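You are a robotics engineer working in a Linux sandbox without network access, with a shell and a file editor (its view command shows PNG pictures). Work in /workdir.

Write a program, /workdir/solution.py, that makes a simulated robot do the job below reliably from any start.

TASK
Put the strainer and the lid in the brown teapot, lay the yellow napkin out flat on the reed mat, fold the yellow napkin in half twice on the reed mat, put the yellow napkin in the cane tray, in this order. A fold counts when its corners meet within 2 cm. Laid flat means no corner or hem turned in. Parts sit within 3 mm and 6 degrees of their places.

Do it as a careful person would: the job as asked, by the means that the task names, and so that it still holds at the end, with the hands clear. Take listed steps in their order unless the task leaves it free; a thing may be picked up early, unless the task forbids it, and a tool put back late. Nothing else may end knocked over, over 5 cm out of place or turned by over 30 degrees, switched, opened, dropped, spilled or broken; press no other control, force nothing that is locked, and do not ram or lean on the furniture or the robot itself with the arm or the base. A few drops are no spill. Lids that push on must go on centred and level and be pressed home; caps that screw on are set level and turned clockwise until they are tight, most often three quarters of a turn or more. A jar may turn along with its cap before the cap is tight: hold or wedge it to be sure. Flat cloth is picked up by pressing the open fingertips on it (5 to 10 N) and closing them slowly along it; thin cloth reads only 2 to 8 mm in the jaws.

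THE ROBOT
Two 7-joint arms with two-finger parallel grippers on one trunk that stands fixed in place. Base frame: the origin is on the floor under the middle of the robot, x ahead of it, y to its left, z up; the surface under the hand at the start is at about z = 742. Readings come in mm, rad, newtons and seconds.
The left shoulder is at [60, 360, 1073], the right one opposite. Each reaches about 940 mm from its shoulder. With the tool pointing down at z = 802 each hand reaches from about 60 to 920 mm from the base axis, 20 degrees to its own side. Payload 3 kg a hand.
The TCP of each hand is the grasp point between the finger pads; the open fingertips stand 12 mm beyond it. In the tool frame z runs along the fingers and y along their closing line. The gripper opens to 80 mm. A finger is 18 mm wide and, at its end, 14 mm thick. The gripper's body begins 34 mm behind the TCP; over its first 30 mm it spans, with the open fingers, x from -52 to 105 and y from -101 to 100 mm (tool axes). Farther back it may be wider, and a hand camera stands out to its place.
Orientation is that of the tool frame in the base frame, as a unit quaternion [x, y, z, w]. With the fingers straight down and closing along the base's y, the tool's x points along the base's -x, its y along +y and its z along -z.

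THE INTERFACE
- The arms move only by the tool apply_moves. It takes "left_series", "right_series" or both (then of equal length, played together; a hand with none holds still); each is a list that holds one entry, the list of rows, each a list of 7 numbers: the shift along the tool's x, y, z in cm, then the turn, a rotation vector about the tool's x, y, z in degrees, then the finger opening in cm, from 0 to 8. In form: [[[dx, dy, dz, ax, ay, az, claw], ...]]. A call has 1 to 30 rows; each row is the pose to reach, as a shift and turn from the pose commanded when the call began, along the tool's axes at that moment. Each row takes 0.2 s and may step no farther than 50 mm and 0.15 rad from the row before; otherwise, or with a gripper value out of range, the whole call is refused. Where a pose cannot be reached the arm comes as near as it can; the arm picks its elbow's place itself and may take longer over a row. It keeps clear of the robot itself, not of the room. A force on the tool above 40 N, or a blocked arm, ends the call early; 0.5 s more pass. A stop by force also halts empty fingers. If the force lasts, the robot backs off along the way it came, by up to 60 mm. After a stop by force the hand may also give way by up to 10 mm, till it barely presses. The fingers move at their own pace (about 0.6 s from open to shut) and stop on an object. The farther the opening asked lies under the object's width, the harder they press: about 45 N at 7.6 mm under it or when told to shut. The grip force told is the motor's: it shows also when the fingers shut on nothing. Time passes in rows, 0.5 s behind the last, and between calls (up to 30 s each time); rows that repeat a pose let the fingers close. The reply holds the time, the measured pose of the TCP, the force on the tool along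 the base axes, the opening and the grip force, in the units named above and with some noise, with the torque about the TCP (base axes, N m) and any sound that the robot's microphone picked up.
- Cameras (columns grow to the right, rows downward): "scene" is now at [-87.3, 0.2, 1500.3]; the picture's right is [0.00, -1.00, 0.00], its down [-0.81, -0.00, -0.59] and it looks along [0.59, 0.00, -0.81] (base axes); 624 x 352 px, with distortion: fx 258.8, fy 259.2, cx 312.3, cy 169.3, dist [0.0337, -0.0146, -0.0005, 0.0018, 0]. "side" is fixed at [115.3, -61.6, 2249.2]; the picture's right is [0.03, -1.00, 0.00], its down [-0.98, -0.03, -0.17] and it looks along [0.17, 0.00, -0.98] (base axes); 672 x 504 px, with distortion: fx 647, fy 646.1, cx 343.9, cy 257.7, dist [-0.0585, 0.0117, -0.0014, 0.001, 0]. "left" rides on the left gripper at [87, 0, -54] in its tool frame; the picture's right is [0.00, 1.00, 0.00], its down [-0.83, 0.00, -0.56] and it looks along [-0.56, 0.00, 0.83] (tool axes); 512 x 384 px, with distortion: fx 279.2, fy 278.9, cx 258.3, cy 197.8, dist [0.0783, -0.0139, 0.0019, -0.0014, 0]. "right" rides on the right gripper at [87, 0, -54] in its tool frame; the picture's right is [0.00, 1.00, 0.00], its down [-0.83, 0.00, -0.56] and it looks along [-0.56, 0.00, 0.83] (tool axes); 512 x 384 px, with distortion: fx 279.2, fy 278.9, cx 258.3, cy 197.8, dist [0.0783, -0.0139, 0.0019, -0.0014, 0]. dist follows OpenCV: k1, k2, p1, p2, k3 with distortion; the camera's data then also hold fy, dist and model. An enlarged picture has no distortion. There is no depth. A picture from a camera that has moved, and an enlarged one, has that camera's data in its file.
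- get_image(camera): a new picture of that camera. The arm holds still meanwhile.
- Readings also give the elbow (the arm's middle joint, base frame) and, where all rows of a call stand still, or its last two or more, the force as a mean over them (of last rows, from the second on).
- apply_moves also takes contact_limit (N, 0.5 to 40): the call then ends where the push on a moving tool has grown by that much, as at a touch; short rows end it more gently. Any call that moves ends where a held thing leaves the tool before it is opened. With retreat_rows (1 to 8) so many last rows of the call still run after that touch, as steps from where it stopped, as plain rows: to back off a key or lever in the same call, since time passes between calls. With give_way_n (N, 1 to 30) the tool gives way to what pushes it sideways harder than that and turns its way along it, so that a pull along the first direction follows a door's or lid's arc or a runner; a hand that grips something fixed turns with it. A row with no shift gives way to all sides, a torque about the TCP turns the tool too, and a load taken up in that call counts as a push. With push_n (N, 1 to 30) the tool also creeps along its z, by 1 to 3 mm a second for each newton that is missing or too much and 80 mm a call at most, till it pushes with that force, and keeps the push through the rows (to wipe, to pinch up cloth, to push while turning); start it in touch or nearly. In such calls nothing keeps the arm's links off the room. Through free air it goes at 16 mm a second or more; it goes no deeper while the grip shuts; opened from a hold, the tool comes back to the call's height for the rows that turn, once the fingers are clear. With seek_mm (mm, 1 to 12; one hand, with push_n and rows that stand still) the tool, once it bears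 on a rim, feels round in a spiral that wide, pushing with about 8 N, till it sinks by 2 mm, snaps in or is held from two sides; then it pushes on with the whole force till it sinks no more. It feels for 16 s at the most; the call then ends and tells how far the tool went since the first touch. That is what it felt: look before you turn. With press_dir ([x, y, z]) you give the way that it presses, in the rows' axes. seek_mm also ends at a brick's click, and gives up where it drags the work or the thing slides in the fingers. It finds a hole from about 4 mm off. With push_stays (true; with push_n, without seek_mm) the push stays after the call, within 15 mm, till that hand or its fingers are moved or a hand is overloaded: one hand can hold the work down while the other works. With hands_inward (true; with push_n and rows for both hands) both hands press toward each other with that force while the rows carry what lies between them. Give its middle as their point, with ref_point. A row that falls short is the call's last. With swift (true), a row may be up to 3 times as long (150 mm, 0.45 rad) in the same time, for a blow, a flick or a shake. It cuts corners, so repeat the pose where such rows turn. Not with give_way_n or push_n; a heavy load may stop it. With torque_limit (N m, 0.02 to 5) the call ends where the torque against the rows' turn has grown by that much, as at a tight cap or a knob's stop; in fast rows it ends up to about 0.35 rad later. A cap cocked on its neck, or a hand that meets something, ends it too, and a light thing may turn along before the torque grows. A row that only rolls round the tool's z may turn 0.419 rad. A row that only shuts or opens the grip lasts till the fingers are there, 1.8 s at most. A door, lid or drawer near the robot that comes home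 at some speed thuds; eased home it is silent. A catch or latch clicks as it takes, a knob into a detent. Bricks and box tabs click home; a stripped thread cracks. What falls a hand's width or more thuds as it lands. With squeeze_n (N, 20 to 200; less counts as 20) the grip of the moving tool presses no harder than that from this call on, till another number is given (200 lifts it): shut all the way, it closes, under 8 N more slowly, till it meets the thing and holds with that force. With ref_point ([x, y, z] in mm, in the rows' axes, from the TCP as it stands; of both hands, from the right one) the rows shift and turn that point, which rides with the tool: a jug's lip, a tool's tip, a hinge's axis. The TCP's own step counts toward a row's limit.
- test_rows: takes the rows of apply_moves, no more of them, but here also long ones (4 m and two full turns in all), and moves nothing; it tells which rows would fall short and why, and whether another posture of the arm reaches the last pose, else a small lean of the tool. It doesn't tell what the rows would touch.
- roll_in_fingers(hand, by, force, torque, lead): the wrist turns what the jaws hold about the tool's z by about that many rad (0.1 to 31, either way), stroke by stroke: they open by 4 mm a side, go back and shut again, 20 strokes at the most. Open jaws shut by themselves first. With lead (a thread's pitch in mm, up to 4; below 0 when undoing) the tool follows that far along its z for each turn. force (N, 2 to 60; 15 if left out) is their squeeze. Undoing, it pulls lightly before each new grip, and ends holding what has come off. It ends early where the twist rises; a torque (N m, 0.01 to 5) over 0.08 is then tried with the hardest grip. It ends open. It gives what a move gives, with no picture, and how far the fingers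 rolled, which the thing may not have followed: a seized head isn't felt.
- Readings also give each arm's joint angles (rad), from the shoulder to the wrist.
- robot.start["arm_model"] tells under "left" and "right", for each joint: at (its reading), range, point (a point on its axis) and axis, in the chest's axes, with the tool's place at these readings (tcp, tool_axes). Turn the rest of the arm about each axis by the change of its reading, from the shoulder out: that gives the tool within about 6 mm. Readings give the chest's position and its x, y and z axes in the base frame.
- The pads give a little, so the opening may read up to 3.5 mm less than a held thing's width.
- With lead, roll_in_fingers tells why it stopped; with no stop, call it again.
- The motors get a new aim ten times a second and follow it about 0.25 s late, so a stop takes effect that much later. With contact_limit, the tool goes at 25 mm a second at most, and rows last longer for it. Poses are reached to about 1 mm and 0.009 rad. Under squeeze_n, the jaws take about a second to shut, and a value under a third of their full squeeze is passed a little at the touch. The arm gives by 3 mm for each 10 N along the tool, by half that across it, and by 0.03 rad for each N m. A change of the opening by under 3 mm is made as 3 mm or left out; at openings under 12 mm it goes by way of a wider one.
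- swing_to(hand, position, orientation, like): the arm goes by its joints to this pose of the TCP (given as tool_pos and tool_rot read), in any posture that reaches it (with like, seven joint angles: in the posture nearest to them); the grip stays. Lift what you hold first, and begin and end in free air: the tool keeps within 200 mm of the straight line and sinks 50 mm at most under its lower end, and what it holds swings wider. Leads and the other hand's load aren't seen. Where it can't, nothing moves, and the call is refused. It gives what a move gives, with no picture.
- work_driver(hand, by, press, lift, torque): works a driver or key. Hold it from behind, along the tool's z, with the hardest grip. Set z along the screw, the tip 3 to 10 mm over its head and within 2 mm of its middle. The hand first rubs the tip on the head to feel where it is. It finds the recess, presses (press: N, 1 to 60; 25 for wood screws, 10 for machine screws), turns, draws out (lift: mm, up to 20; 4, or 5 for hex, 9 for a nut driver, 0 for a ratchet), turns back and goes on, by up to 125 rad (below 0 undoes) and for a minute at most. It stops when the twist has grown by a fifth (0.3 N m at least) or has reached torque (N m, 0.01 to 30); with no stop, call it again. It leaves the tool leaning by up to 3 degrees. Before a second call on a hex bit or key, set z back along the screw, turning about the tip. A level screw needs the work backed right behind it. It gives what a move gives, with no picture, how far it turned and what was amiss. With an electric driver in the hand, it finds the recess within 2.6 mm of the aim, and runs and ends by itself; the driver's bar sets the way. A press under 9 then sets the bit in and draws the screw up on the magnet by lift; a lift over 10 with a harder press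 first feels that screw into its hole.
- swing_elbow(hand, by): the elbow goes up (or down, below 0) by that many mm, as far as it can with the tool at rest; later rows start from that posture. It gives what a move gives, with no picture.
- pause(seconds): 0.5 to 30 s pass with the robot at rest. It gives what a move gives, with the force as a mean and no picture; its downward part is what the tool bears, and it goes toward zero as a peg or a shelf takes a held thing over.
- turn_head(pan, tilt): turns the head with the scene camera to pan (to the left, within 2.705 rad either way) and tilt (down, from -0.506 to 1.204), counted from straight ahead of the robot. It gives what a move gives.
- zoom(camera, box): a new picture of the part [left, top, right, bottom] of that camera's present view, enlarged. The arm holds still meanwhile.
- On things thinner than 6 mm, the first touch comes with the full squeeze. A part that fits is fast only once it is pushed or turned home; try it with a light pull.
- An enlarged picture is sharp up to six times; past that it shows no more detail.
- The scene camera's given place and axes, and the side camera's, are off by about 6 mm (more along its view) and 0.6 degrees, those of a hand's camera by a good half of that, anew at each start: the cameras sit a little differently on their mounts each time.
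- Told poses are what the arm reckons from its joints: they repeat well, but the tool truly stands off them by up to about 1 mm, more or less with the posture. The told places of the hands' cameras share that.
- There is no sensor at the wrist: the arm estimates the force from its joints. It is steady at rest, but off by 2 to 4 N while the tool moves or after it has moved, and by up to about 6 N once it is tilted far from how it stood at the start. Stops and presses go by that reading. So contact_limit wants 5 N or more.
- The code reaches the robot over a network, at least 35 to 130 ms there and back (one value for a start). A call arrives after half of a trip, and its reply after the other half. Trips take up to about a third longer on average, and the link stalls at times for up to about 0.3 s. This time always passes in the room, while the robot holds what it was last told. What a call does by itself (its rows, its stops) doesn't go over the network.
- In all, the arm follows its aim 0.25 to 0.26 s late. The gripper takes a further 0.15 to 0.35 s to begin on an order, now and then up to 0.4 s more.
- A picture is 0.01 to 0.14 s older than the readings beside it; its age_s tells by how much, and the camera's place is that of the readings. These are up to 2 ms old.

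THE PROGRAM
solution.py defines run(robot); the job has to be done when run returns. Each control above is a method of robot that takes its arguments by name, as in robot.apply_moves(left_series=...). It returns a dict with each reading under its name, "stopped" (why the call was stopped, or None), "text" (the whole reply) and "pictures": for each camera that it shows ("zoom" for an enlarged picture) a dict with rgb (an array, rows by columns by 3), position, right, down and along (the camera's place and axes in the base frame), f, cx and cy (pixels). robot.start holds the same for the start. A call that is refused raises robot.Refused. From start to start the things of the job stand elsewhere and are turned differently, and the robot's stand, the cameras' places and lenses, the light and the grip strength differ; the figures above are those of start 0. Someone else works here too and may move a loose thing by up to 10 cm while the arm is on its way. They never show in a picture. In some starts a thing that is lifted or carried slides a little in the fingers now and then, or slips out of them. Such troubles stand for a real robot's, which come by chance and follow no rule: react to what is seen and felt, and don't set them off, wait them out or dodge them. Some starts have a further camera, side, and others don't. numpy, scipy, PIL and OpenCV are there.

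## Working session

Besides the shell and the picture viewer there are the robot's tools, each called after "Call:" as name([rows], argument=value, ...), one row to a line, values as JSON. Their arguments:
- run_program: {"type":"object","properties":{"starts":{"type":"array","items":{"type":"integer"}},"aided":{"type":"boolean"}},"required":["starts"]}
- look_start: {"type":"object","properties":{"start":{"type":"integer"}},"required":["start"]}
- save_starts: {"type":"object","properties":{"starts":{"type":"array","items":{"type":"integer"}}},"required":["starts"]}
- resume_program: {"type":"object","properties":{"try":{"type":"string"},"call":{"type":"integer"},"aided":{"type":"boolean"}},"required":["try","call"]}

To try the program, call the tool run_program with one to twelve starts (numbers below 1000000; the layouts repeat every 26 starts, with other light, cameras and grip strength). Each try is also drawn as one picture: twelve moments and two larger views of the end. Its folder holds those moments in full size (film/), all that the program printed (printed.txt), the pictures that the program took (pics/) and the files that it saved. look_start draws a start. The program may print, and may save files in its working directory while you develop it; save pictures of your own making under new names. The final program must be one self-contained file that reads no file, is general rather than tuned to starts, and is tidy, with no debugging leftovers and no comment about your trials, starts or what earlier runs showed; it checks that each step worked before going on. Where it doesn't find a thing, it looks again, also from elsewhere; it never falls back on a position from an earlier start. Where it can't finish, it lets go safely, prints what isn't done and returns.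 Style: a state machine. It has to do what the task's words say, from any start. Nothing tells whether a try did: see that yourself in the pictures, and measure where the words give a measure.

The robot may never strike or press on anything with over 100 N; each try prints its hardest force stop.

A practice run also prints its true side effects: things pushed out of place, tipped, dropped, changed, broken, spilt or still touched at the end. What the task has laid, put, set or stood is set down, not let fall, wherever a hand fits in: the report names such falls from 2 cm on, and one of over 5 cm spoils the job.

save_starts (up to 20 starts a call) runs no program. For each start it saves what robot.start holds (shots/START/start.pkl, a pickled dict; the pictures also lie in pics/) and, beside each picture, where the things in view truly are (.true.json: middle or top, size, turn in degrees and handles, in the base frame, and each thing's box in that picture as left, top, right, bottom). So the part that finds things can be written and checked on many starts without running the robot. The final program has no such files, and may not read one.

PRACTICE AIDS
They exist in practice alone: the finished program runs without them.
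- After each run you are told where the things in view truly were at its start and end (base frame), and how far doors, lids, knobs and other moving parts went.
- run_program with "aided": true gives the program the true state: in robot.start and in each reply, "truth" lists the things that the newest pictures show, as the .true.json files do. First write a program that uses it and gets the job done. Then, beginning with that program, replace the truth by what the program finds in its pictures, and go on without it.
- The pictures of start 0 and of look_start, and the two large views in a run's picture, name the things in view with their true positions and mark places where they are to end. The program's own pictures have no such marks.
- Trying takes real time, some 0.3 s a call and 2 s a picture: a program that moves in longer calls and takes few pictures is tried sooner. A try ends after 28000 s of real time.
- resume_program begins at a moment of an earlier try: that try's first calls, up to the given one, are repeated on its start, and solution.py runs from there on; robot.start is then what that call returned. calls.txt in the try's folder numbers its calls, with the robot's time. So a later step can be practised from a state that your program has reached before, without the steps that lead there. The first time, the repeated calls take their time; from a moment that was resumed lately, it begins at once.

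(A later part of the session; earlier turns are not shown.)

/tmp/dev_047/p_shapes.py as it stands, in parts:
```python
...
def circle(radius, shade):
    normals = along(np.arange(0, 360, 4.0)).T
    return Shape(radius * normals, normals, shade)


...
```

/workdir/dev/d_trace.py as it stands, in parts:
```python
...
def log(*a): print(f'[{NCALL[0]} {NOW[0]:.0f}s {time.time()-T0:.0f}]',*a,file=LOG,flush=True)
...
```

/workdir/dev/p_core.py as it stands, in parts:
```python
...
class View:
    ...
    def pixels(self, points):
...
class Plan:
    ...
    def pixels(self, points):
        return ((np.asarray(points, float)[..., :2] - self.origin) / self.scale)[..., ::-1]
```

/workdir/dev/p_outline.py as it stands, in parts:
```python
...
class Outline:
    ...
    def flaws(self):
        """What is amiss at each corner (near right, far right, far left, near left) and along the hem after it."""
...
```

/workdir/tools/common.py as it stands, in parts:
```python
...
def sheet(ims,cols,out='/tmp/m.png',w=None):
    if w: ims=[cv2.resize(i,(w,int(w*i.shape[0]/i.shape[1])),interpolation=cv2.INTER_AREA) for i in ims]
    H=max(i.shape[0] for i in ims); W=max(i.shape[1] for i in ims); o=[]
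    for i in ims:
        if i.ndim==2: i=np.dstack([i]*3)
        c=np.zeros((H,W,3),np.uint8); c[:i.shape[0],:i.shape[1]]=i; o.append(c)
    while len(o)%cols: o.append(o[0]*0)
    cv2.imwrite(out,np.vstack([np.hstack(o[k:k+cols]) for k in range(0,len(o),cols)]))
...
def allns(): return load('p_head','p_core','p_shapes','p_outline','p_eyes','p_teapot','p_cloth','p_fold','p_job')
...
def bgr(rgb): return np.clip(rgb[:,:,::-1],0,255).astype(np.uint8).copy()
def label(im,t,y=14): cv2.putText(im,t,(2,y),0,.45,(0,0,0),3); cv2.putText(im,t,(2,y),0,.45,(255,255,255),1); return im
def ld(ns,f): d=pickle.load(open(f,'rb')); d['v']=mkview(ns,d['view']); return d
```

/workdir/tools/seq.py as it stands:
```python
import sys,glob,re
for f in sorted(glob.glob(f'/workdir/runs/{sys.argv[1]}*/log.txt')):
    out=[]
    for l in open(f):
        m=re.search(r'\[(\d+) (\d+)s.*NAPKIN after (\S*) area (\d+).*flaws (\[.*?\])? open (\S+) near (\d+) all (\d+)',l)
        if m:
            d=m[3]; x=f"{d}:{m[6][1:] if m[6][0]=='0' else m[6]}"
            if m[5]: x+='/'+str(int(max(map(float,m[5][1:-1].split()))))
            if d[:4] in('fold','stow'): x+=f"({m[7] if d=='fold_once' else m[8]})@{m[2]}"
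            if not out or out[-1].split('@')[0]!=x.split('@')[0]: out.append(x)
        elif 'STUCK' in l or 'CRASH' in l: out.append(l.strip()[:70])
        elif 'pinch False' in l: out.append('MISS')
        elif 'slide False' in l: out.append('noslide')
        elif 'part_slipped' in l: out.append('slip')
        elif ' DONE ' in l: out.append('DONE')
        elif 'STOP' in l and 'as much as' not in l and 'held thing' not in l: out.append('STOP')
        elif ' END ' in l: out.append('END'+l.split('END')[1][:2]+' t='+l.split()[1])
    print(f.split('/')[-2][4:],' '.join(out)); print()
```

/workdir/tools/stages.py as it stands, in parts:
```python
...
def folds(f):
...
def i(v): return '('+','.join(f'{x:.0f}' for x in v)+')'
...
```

```bash
cd /workdir; ls runs | sed 's/_start.*//' | uniq -c | tr '\n' ' '; for r in 034 035 036 037 038 039 040; do echo $r; python3 tools/stages.py $r | cut -c1-200 | head -16; done; cat dev/x_exp.py | tail -20
```

```text
      1 003       6 004       4 005       9 006       1 007      12 008      12 009       1 010       1 011       1 012       1 013       1 014       1 015       8 016      12 017      12 018       1 019      12 020       1 021       1 022       1 023       1 024       1 025       1 026       1 027      12 028       1 029       1 030       1 031       1 032       1 033      12 034       1 035       1 036       1 037       1 038       1 039       1 040       1 041       1 042       1 043       1 044       1 045       1 046       1 047       1 048       1 049       1 050       1 051       1 052      12 053 034
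fold_once
101 V0 o [1.7, 1.9] len (287,295,296,292) | R tip (-0,-9,-13) drag (3,2) sw (-0,1) err (-11,-3,12) | L tip (-0,8,6) drag (-1,1) sw (1,1) err (-4,-3,0)
 78 V2 o [2.2, 7.0] len (287,294,293,289) | R tip (-2,-5,-12) drag (-3,-1) sw (7,0) err (-14,11,10) | L tip (-0,15,-12) drag (4,1) sw (-1,-0) err (-9,5,5)
 80 V0 o [2.0, 2.0] len (293,291,285,287) | R tip (-0,-14,-13) drag (-2,-2) sw (-3,-5) err (-7,5,14) | L tip (-1,10,-7) drag (2,-2) sw (33,-6) err (-21,-7,15)
 81 V1 o [2.0, 2.0] len (286,285,296,292) | R tip (-0,-13,-13) drag (3,1) sw (0,0) err (-7,0,5) | L tip (-0,4,7) drag (-1,1) sw (5,-1) err (-6,-3,-3)
 83 V1 o [2.0, 2.7] len (282,286,286,287) | R tip (0,-13,-11) drag (20,1) sw (2,-0) err (-19,-1,14) | L tip (-1,4,7) drag (0,1) sw (9,-2) err (-6,-4,2)
 86 V2 o [2.3, 1.8] len (295,293,292,294) | R tip (-0,-7,13) drag (6,-7) sw (-1,-1) err (5,10,2) | L tip (-1,1,0) drag (-3,-7) sw (36,-4) err (-5,2,10)
 90 V0 o [1.8, 2.1] len (289,293,289,287) | R tip (-8,-12,-22) drag (-3,-0) sw (25,2) err (-28,2,19) | L tip (0,13,-12) drag (1,4) sw (8,1) err (-6,-4,14)
 91 V1 o [2.1, 2.1] len (285,289,292,294) | R tip (-0,-11,9) drag (-0,9) sw (0,0) err (-3,-7,2) | L tip (0,0,9) drag (-7,9) sw (1,0) err (13,-19,1)
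 93 V1 o [2.1, 1.6] len (275,280,289,293) | R tip (-0,-3,0) drag (6,1) sw (-1,-1) err (-17,6,6) | L tip (-0,9,4) drag (9,-5) sw (13,-2) err (-10,-9,-1)
 98 V0 o [1.8, 1.7] len (293,277,291,288) | R tip (-1,-3,4) drag (1,-3) sw (-1,-2) err (-18,1,4) | L tip (-0,2,8) drag (-3,-4) sw (39,3) err (-7,-3,-2)
fold_again
101 V0 o [3.5, 2.0] R pre (-1,11,11) (-2,4,0) tips (-1,-1,-2) (-0,-15,-15) drag (-2,0) (-3,-1) end (4,8,-0) (-0,3,8) (-1,2,0)
 78 V2 o [1.6, 2.3] R pre (-10,-15,-11) (-5,-10,-5) tips (1,-14,-11) (1,-2,1) drag (-2,1) (-3,-5) end (-8,4,-2) (-1,12,-5) (-3,-2,-1)
 80 V0 o [2.2, 2.8] R pre (-3,-10,-14) (-11,21,14) tips (-4,-17,-14) (-0,-3,8) drag (-2,5) (-1,3) end (-13,-9,18) (8,-6,3) (-3,11,2)
 81 V1 o [1.7, 3.1] R pre (-0,9,5) (-4,4,-3) tips (-1,-11,-11) (-2,-18,-16) drag (10,8) (8,4) end (-16,3,14) (-23,-4,15) (-0,4,-1)
035
fold_once
fold_again
036
fold_once
fold_again
037
fold_once
fold_again
038
fold_once
fold_again
039
fold_once
fold_again
040
fold_once
  9 V o [2.0, 2.0] len (294,291,290,287) | R tip (-1,-16,-13) drag (-1,0) sw (-2,2) err (-3,-11,9) | L tip (1,11,-13) drag (3,-2) sw (3,-0) err (-3,-5,10)
fold_again
  9 V o [1.7, 2.0] L pre (-6,3,-9) (-11,2,-9) tips (-30,-1,-26) (0,9,2) drag (-0,-1) (-1,3) end (-71,-119,4) (16,2,-2) (-5,-1,-2)
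    arms.move({hand: [To(at(P(int(np.clip(k-lagrows,0,n-1))), z), claw=float(cs[min(k,n-1)])) for k in range(1,n+lagrows+2)]}); own('shut',D()); pics and snap(j,tag+'shut',[hand])
    g=P(n-1); j.lift({hand: [To(at(g, z + 30), step=10)]}, rest=1); own('lift',D())
    knots = np.array([g, edge + 10 * outward + 30 * direction, end - 290 * direction, end - 230 * direction])
    way = []
    for share in np.linspace(0, 1, 9)[1:]:
        point = at(np.array([1, 3, 3, 1]) * share ** np.arange(4) * (1 - share) ** np.arange(3, -1, -1) @ knots, MAT_Z + FINGERTIP + 40+(high-62)*share)
        way.append(To(point, arms.leaned(hand, point, tool(yaw + swing * min(1.4 * share, 1))), step=20))
    tail=((170, MAT_Z + 62, 20), (90, MAT_Z + 62, 20), (15, TRAY_Z + 28, 18), (0, TRAY_Z + 9, 8)) if high<70 else \
         ((170, MAT_Z + high, 20), (115, MAT_Z + high, 20),(85,TRAY_Z+min(high,105),15),(45,TRAY_Z+60,15), (15, TRAY_Z + 28, 15), (0, TRAY_Z + 9, 8))
    way += [To(at(end - s * direction, z + FINGERTIP), step=step) for s, z, step in tail]
    for k0,k1 in [(0,8)]+[(k,k+1) for k in range(8,len(way))]:
        a.move({hand:way[k0:k1]}); own(f'tow{k1}',D())
        if pics and k1 in(8,10,12): snap(j,f'{tag}tow{k1}',[hand])
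    arms.move({hand: [To(claw=24.0), To(), To(at(end, TRAY_Z + 50), step=10),To(at(end, SAFE_HEIGHT), step=25)]}); own('away',D()); snap(j,tag+'away',[hand])
def run(robot):
    j=revive(Spy(robot),'/workdir/runs/040_start9/memo0023_check_fold.pkl'); a=j.arms
    q=np.array([[397.7, 24.5], [656.6, -141.0], [727.1, -21.6], [478.8, 140.5]]); d=unit(q[1]-q[0]); P=[(0,1),(2,1),(3,1)]
    STATE[0]='fold_again'; HOOK['did']='fold_again'; FoldStates.carry_over=lambda s,st: s.arms.move(s.joined(st),rest=1)
    s=j.fold(q); own('folded',d); snap(j,'folded')
    s=s(); STATE[0]='stow'; s=s(); own('stowed',along(90)); snap(j,'stowed',['right'])
```

```bash
cd /workdir; python3 tools/cz.py 6 300 62 053 104,106,108,109,112,116,117,119,120,124,127,129 fold_once
```

```text
(no output)
```

View /tmp/m.png

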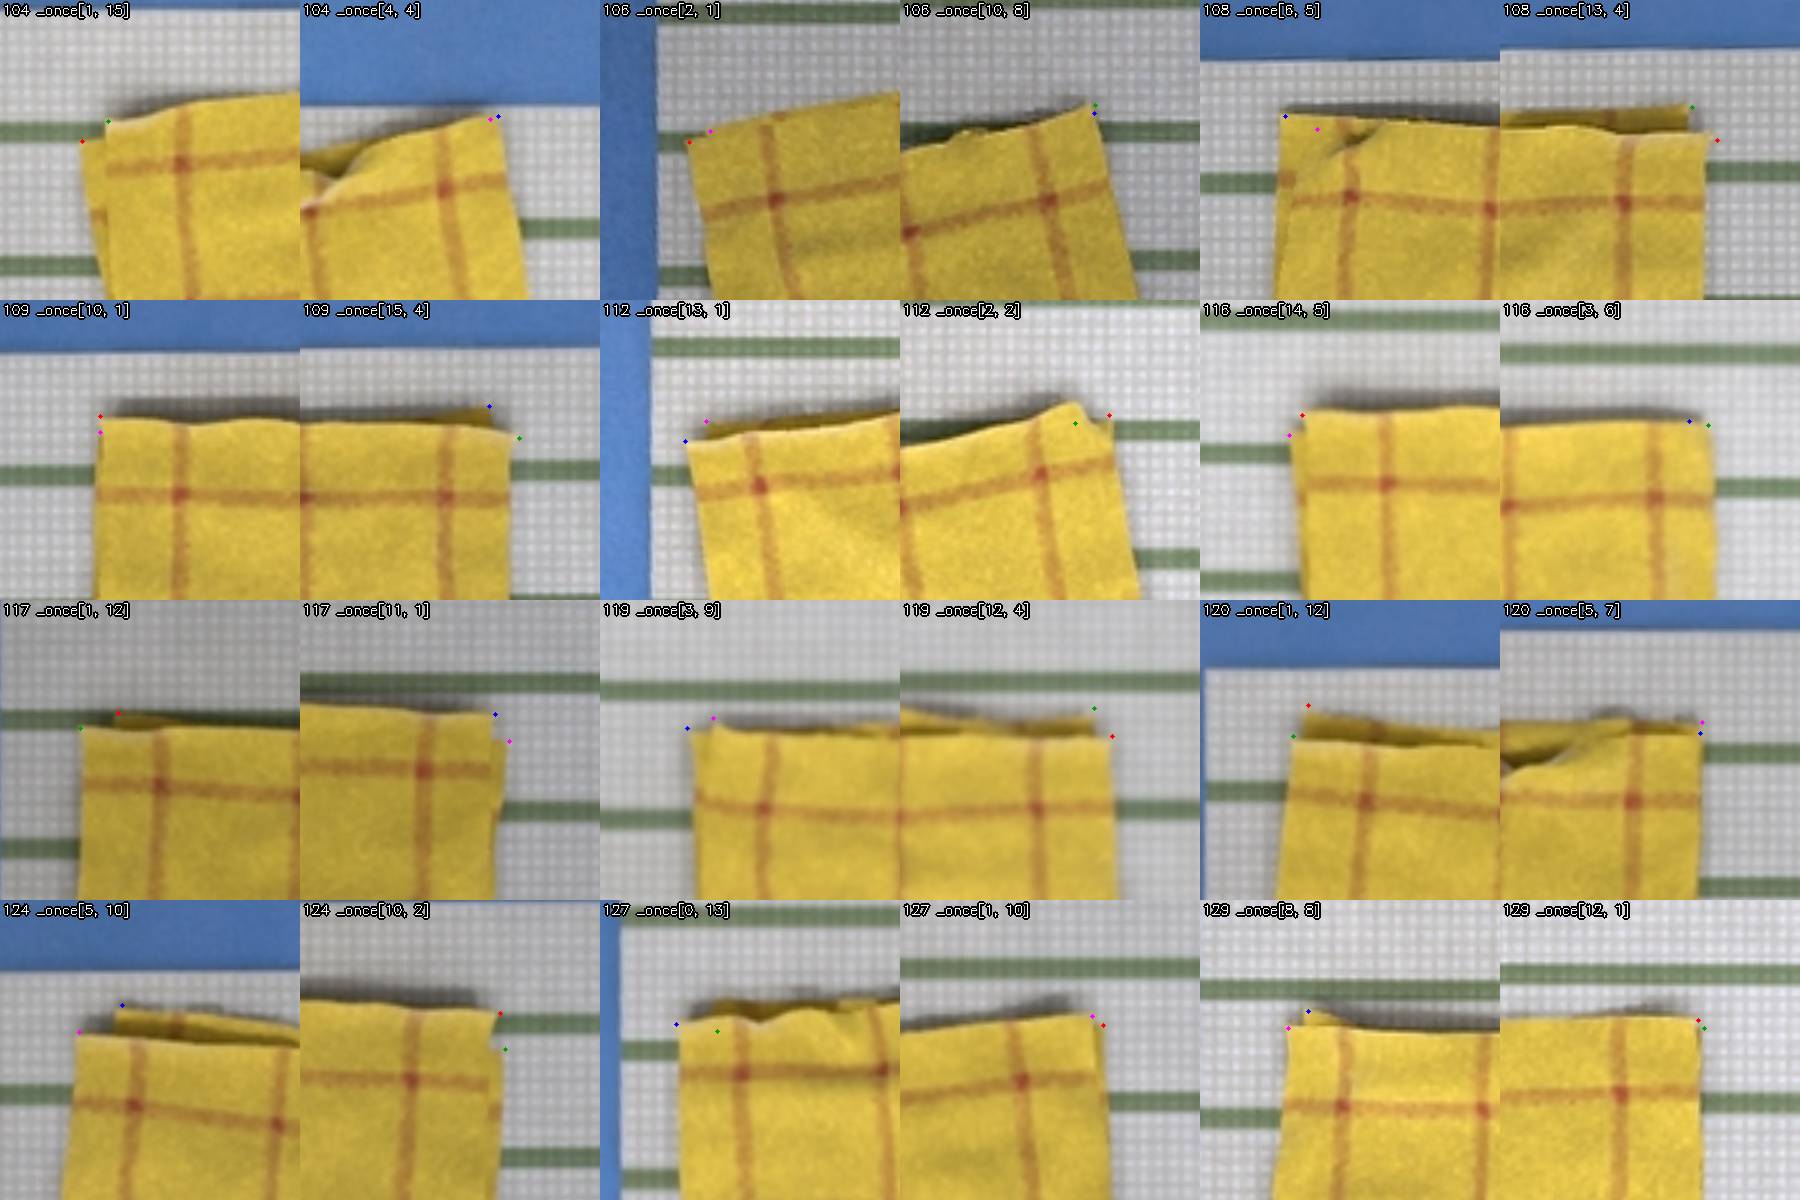

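```bash
cd /workdir; python3 tools/seq.py 053 | cut -c1-700 | grep -v '^$'; for r in runs/053*; do grep -h -m1 ' mat ' $r/log.txt | cut -c1-40; grep -h -m1 'STATE check_seat\|   pot' $r/log.txt | cut -c20-170; done | paste - - | head -12; nproc
```

```text
start104 slip :.21 drag:.4 lay:.71 MISS lay:.75 lay:.9/11 comb6:.95/9 comb2:.95/4 iron7:.95/4 comb2:.95/4 iron2:.97/0 fold_once:.5(21)@357 turn_strip:.5 fold_again:.27(21)@424 stow:.28(38)@459 [224 461s 1373] STUCK the napkin lies where no hand can take it END 2 t=464s
start106 :.23 drag:.27 lay:.46 lay:.6 lay:.84/10 tauten:.84/11 STOP tauten:.84/10 MISS lay:.82/17 tauten:.86/17 comb7:.92/9 centre:.92/8 comb7:.95/0 centre:.96/0 centre:.95/0 fold_once:.5(9)@448 turn_strip:.51 fold_again:.26(22)@510 stow:.26(26)@543 DONE stow:.26(26)@544 drag:.43 lay:.47 lay:.54 END 2 t=652s
start108 :.27 drag:.29 lay:.33 lay:.73 lay:.93/8 iron3:.92/8 comb3:.94/5 iron6:.95/5 iron6:.95/6 comb6:.95/5 iron3:.95/-1 tauten:.96/0 fold_once:.5(19)@372 turn_strip:.5 fold_again:.26(18)@428 stow:.28(49)@466 drag:.38 lay:.79 lay:.9/20 comb2:.93/7 comb6:.95/7 iron6:.95/2 iron1:.92/2 END 2 t=632s
start109 :.21 drag:.33 MISS lay:.34 lay:.54 MISS lay:.53 STOP MISS lay:.53 lay:.52 lay:.74 lay:.9/12 comb4:.93/11 comb0:.94/-1 tauten:.98/-5 fold_once:.49(21)@395 turn_strip:.5 fold_again:.26(14)@450 stow:.26(15)@487 DONE stow:.26(15)@489 drag:.26 STOP lay:.17 drag:.39 drag:.54 END 2 t=626s
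start112 :.21 drag:.33 drag:.45 lay:.79 lay:.88/5 tauten:.91/7 iron3:.91/8 comb3:.93/3 centre:.94/4 centre:.94/3 centre:.95/2 iron0:.97/0 tauten:.98/0 fold_once:.49(16)@360 turn_strip:.5 fold_again:.26(13)@421 stow:.26(15)@452 DONE stow:.26(15)@453 drag:.29 drag:.48 lay:.9/2 tauten:.92/1 iron2:.92/1 tauten:.93/2 comb2:.94/0 END 3 t=638s
start116 :.2 drag:.24 lay:.29 drag:.33 drag:.53 lay:.62 lay:.92/13 comb0:.94/11 comb2:.95/7 iron2:.95/7 comb2:.95/8 iron0:.96/8 iron2:.96/8 iron1:.96/7 lay:.97/7 comb2:.96/6 iron2:.96/7 comb2:.96/6 iron1:.96/6 fold_once:.5(13)@467 turn_strip:.5 fold_again:.26(12)@528 stow:.25(15)@566 DONE stow:.25(15)@568 drag:.25 drag:.27 END 2 t=641s
start117 slip slip :.21 drag:.33 MISS lay:.34 lay:.53 lay:.91/21 noslide turn_round:.91/23 comb6:.97/0 tauten:.98/-6 fold_once:.49(18)@361 noslide turn_strip:.5 fold_again:.26(20)@416 stow:.26(18)@445 DONE stow:.26(18)@446 drag:.4 lay:.41 lay:.43 lay:.44 lay:.49 lay:.47 drag:.42 END 2 t=632s
start119 :.23 drag:.24 lay:.43 MISS lay:.43 MISS lay:.44 lay:.45 MISS lay:.45 drag:.32 lay:.33 lay:.6 lay:.87/38 comb6:.96/6 iron6:.95/9 comb6:.96/8 iron6:.9/11 MISS lay:.88/13 comb6:.93/7 comb2:.94/8 iron6:.91/12 comb6:.94/8 iron2:.94/8 iron6:.91/1 tauten:.94/0 fold_once:.5(17)@581 turn_strip:.5 END 3 t=641s
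start120 :.24 drag:.37 lay:.47 MISS lay:.46 lay:.88/15 tauten:.91/21 comb2:.95/5 iron7:.95/5 comb0:.95/7 iron0:.96/4 comb7:.95/5 iron2:.96/3 fold_once:.49(19)@368 turn_strip:.5 fold_again:.27(13)@428 stow:.25(12)@458 DONE stow:.25(12)@460 drag:.26 drag:.39 lay:.42 lay:.4 lay:.47 lay:.51 END 2 t=639s
start124 :.26 drag:.39 lay:.85/29 tauten:.87/31 tauten:.94/34 comb2:.96/-1 tauten:.98/-2 STOP fold_once:.97/2(284)@248 iron0:.98/-3 fold_once:.5(21)@318 turn_strip:.51 fold_again:.26(34)@376 stow:.26(32)@409 DONE stow:.26(32)@411 drag:.27 drag:.65 lay:.71 lay:.89/16 turn_round:.89/18 noslide comb7:.92/12 STOP noslide turn_round:.89/14 centre:.93/12 END 2 t=627s
start127 :.22 drag:.34 STOP lay:.49 lay:.87/31 tauten:.87/30 lay:.94/7 comb6:.96/0 fold_once:.49(18)@292 turn_strip:.5 fold_again:.26(21)@348 stow:.27(35)@380 drag:.26 drag:.28 drag:.3 MISS lay:.3 lay:.32 MISS drag:.34 drag:.45 lay:.82/18 tauten:.82/18 lay:.88/9 END 2 t=629s
start129 :.25 drag:.43 lay:.54 lay:.56 MISS lay:.56 drag:.4 lay:.72 MISS lay:.68 lay:.89/9 comb6:.94/1 iron3:.94/1 tauten:.95/2 fold_once:.48(13)@402 turn_strip:.49 fold_again:.27(202)@457 stow:.28(198)@487 drag:.27 drag:.32 lay:.5 lay:.51 lay:.89/28 END 2 t=628s
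[9 13s 27]    mat [465.2 -19.5] [465.0, 	[ 569.3 -371.5] [('rainer', [595.0, 253.0, 768.0], 0), ('ot lid', [694.0, 322.0, 756.0], 0), ('teapot', [570.0, -370.0, 785.0], 0)]
[9 15s 25]    mat [ 715.6 -119. ] [715.0	[ 819.9 -471.1] [('rainer', [825.0, 313.0, 768.0], 0), ('ot lid', [873.0, 181.0, 756.0], 0), ('teapot', [820.0, -470.0, 785.0], 0)]
[9 13s 27]    mat [515.7 -19.2] [515.0, 	[ 620.3 -371.6] [('rainer', [833.0, 142.0, 768.0], 0), ('ot lid', [658.0, 359.0, 756.0], 0), ('teapot', [620.0, -370.0, 785.0], 0)]
[9 14s 23]    mat [515.3  79.9] [515.0, 	[ 619.8 -271. ] [('rainer', [739.0, 324.0, 768.0], 0), ('ot lid', [672.0, 449.0, 756.0], 0), ('teapot', [620.0, -270.0, 785.0], 0)]
[12 18s 37]    mat [ 614.7 -220.4] [615.	[ 718.3 -572.7] [('rainer', [732.0, 92.0, 768.0], 0), ('ot lid', [740.0, 213.0, 756.0], 0), ('teapot', [720.0, -570.0, 785.0], 0)]
[9 13s 26]    mat [565.6  79.9] [565.0, 	[ 668.8 -272.1] [('rainer', [683.0, 409.0, 768.0], 0), ('ot lid', [635.0, 519.0, 756.0], 0), ('teapot', [670.0, -270.0, 785.0], 0)]
[9 15s 26]    mat [ 665. -270.] [665.0, 	[ 769.4 -621.5] [('rainer', [784.0, 21.0, 768.0], 0), ('ot lid', [871.0, 86.0, 756.0], 0), ('teapot', [770.0, -620.0, 785.0], 0)]
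[9 13s 27]    mat [613.2  30.2] [615.0, 	[ 717.9 -321.5] [('rainer', [894.0, 250.0, 768.0], 0), ('ot lid', [786.0, 396.0, 756.0], 0), ('teapot', [720.0, -320.0, 785.0], 0)]
[9 13s 25]    mat [464.1 -69.4] [465.0, 	[ 569.2 -421.1] [('rainer', [662.0, 177.0, 768.0], 0), ('ot lid', [601.0, 382.0, 756.0], 0), ('teapot', [570.0, -420.0, 785.0], 0)]
[9 14s 23]    mat [ 465.1 -169.6] [465.0	[ 570.3 -520.7] [('rainer', [611.0, 85.0, 768.0], 0), ('ot lid', [685.0, 240.0, 756.0], 0), ('teapot', [570.0, -520.0, 785.0], 0)]
[9 14s 28]    mat [ 565.6 -169.5] [565.0	[ 669.7 -521. ] [('rainer', [726.0, 97.0, 768.0], 0), ('ot lid', [822.0, 150.0, 756.0], 0), ('teapot', [670.0, -520.0, 785.0], 0)]
[9 15s 25]    mat [ 665.1 -269.4] [665.0	[ 769.7 -622.4] [('rainer', [794.0, 28.0, 768.0], 0), ('ot lid', [895.0, 57.0, 756.0], 0), ('teapot', [770.0, -620.0, 785.0], 0)]
2
```

```bash
cd /workdir; cat > /tmp/dr.py <<'E'
import sys; sys.path.insert(0,'/workdir/tools')
from stages import *
for kind in ('fold_once','fold_again'):
  print(kind)
  for f in sorted(glob.glob(f'/workdir/runs/{sys.argv[1]}*/log.txt')):
    for c in folds(f):
        if c['kind']!=kind: continue
        Q=c['Q']; d=(Q[1:3].mean(0)-Q[[0,3]].mean(0)); d/=np.linalg.norm(d); s=np.array([-d[1],d[0]]); M=np.array([[*d,0],[*s,0],[0,0,1]])
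        S=c['st']; C0=S['start']['C']; o=np.argsort(C0[:,:2]@d); dst=o[2:]
        print(f.split('start')[1].split('/')[0],*[k[-1]+i((M@(S[k]['C'][dst].mean(0)-C0[dst].mean(0)))[:2]) for k in S if k!='start'],'Qerr',*[i(M[:2,:2]@(Q[np.linalg.norm(Q-C0[a,:2],axis=1).argmin()]-C0[a,:2])) for a in o])
E
python3 /tmp/dr.py 053
```

```text
fold_once
104 p(-4,1) 0(-4,1) 1(-4,1) 2(-4,1) 3(-4,1) 4(-4,1) 5(-3,1) 6(-0,1) 7(-0,1) n(2,2) e(0,1) Qerr (-5,-4) (-6,6) (2,-1) (0,-1)
106 p(-3,-0) 0(-3,-0) 1(-3,-0) 2(-2,-0) 3(-2,-0) 4(-2,-0) 5(-2,0) 6(-0,1) 7(-1,-1) n(0,-1) e(-0,-3) Qerr (-3,1) (-1,-2) (2,2) (7,-10)
108 p(-4,-0) 0(-4,-0) 1(-4,-0) 2(-3,-0) 3(-3,-0) 4(-3,-0) 5(-3,-0) 6(1,0) 7(2,-0) n(4,0) e(1,0) Qerr (-2,2) (-12,8) (5,5) (3,3)
109 p(-4,-1) 0(-4,-1) 1(-4,-1) 2(-3,-1) 3(-3,-0) 4(-3,-0) 5(-3,-0) 6(1,-2) 7(1,-2) n(3,-2) e(-0,-1) Qerr (1,-0) (-2,1) (1,0) (1,-3)
112 p(-3,0) 0(-4,-0) 1(-4,-0) 2(-4,1) 3(-4,1) 4(-4,1) 5(-3,0) 6(-0,0) 7(-0,0) n(0,-0) e(-1,-0) Qerr (-5,-4) (-6,3) (1,-1) (0,3)
112 p(-4,1) 0(-4,1) 1(-4,1) 2(-3,1) 3(-3,1) 4(-3,1) 5(-1,0) 6(2,1) 7(3,-1) n(4,-1) e(3,-2) Qerr (-0,2) (-1,1) (5,-8) (8,4)
116 p(-3,-0) 0(-3,0) 1(-3,0) 2(-2,1) 3(-2,1) 4(-2,1) 5(-2,0) 6(-0,1) 7(-1,-5) n(-1,-8) e(-2,-9) Qerr (3,1) (-2,-0) (5,-25) (2,-1)
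117 p(-5,-1) 0(-5,-1) 1(-5,-1) 2(-5,-1) 3(-5,-1) 4(-5,-1) 5(-5,-1) 6(-1,-1) 7(-1,-1) n(-1,-2) e(-2,-3) Qerr (-2,-0) (-1,1) (1,1) (0,-0)
119 p(-3,-1) 0(-3,-1) 1(-3,-1) 2(-3,-1) 3(-3,-1) 4(-3,-1) 5(-3,-1) 6(1,0) 7(0,1) n(1,-0) e(-1,-1) Qerr (-4,8) (-5,-2) (1,1) (0,-7)
120 p(-4,1) 0(-3,1) 1(-3,0) 2(-2,0) 3(-2,0) 4(-2,0) 5(-2,0) 6(1,1) 7(2,0) n(1,1) e(1,-1) Qerr (-4,6) (-6,1) (2,-6) (-1,-1)
124 p(-4,-3) 0(-4,-3) 1(-4,-3) 2(-4,-3) 3(-4,-3) 4(-4,-3) 5(-4,-3) 6(-0,-4) 7(-0,-5) n(1,-4) e(0,-6) Qerr (1,-0) (-2,3) (6,5) (2,-5)
127 p(-1,0) 0(-1,0) 1(-1,0) 2(-1,0) 3(-1,0) 4(-1,0) 5(-1,0) 6(3,2) 7(4,1) n(5,1) e(4,1) Qerr (-0,0) (-1,5) (13,12) (7,-1)
129 p(-1,-1) 0(-1,-1) 1(-0,-1) 2(0,-1) 3(0,-1) 4(0,-1) 5(1,-1) 6(1,-1) 7(5,-0) n(6,-2) e(5,-4) Qerr (-4,-3) (-3,5) (8,3) (6,-2)
fold_again
104 p(-3,-4) 0(-3,-4) 1(-3,-4) 2(-3,-4) 3(-3,-4) 4(-3,-4) 5(-2,-4) 6(5,-7) 7(5,-7) n(8,-8) e(5,-7) Qerr (-1,-1) (-18,-4) (4,3) (2,3)
106 p(-5,2) 0(-5,2) 1(-5,2) 2(-5,2) 3(-5,2) 4(-5,2) 5(-5,2) 6(-2,1) 7(-1,7) n(-2,3) e(-1,2) Qerr (-0,-2) (-0,-2) (6,1) (2,-0)
108 p(0,-1) 0(0,-1) 1(0,-1) 2(1,-1) 3(1,-1) 4(1,-1) 5(5,-1) 6(14,-2) 7(20,-3) n(20,-3) e(20,-4) Qerr (0,3) (-14,8) (2,2) (-4,17)
109 p(-1,-2) 0(-1,-2) 1(-1,-2) 2(-1,-2) 3(-1,-2) 4(-1,-2) 5(-0,-2) 6(2,0) 7(0,-5) n(2,-2) e(2,-2) Qerr (-0,3) (-3,1) (3,-1) (-4,15)
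112 p(-5,2) 0(-5,2) 1(-2,3) 2(-0,4) 3(-0,4) 4(0,4) 5(1,4) 6(8,3) 7(1,-2) n(3,-0) e(1,-2) Qerr (-1,3) (-16,2) (7,4) (3,-6)
116 p(-2,-3) 0(-2,-3) 1(-2,-3) 2(-2,-3) 3(-2,-2) 4(-2,-2) 5(-2,-2) 6(0,-2) 7(-3,-4) n(-1,1) e(-3,0) Qerr (2,8) (-6,3) (11,-0) (3,2)
117 p(-5,1) 0(-5,1) 1(-5,1) 2(-4,1) 3(-4,1) 4(-4,0) 5(-2,1) 6(7,-0) 7(-0,-1) n(3,-1) e(1,-2) Qerr (4,-6) (-6,1) (12,12) (4,2)
119 p(-1,-3) 0(-1,-3) 1(-1,-3) 2(1,-3) 3(0,-3) 4(1,-3) 5(3,-3) 6(9,-2) 7(5,-1) n(9,-1) e(11,-3) Qerr (1,-1) (-11,-3) (1,-2) (-3,11)
120 p(-3,4) 0(-3,4) 1(-3,4) 2(-3,4) 3(-3,4) 4(-2,4) 5(-2,4) 6(1,3) 7(-4,4) n(-2,3) e(-4,5) Qerr (-2,-4) (-3,-0) (-0,4) (-1,-11)
124 p(-2,4) 0(-2,4) 1(-2,4) 2(-2,4) 3(-2,4) 4(-2,4) 5(-0,3) 6(10,6) 7(10,5) n(11,5) e(11,5) Qerr (8,-14) (1,-1) (15,-0) (-0,-14)
127 p(0,0) 0(0,0) 1(1,1) 2(3,1) 3(3,1) 4(3,1) 5(5,1) 6(11,3) 7(6,4) n(8,2) e(8,1) Qerr (2,-3) (-5,-2) (15,0) (3,1)
129 p(-4,4) 0(-4,4) 1(-4,4) 2(-4,4) 3(-4,4) 4(-4,4) 5(-3,3) 6(-0,2) 7(-2,2) n(-4,0) e(-5,-1) Qerr (2,-1) (-4,-1) (9,-2) (3,-9)
```

```bash
cd /workdir; cat > tools/preflat.py <<'E'
import sys; sys.path.insert(0,'/workdir/tools')
from common import *
ns=allns()
# corners of the napkin as last seen before the first fold, worst first
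items=[]
for run in sys.argv[1].split(','):
  for r in sorted(glob.glob(f'/workdir/runs/{run}_*')):
    fs=sorted(glob.glob(r+'/v*napkin.pkl')); ds=[ld(ns,f) for f in fs]
    for d,e in zip(ds,ds[1:]):
        if e['did']!='fold_once' or d['did']=='fold_once' or d['truth']['yellow napkin']['lies_open']<.8: continue
        Cn=np.array(d['truth']['yellow napkin']['own_corners'],float)
        plan=ns['Plan'](d['v'],d['c'],280,743,1.); o=ns['Outline'](plan,np.zeros(plan.seen.shape,bool))
        for fl in o.flaws()[::2]:
            c=Cn[np.linalg.norm(Cn[:,:2]-fl.point,axis=1).argmin()]; err=np.linalg.norm(c[:2]-fl.point)
            p=ns['Plan'](d['v'],fl.point-20*fl.outward,45,743,90/200); im=bgr(p.rgb*1.1)
            ray=c-d['v'].position; q=d['v'].position+ray*(743-d['v'].position[2])/ray[2]
            cv2.circle(im,tuple(map(int,p.pixels(q))),2,(0,0,255),-1); cv2.circle(im,tuple(map(int,p.pixels(fl.point))),2,(255,0,0),-1)
            im=np.ascontiguousarray(im[::-1,::-1]); label(im,f"{r.split('start')[1]} e{err:.0f} z{c[2]-742:.0f} m{fl.size+10:.0f}"); items.append((-err,len(items),im))
items.sort(); print(np.round([-x[0] for x in items]).astype(int)); sheet([x[2] for x in items[:int(sys.argv[2])]],9)
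E
python3 tools/preflat.py 053,034 45
```

```text
[25 17 14 13 13 12 12 10  9  9  9  8  7  7  7  7  7  7  7  7  7  7  6  6  6  6  6  6  6  6  6  6  5  5  5  5  5  5  5  5  5  4  4  4  4  4  4  4  3  3  3  3  3  3  3  3  3  3  3  3  3  2  2  2  2  2
  2  2  2  2  2  2  2  2  2  2  2  2  1  1  1  1  1  1  1  1  1  1  0  0  0  0]
```

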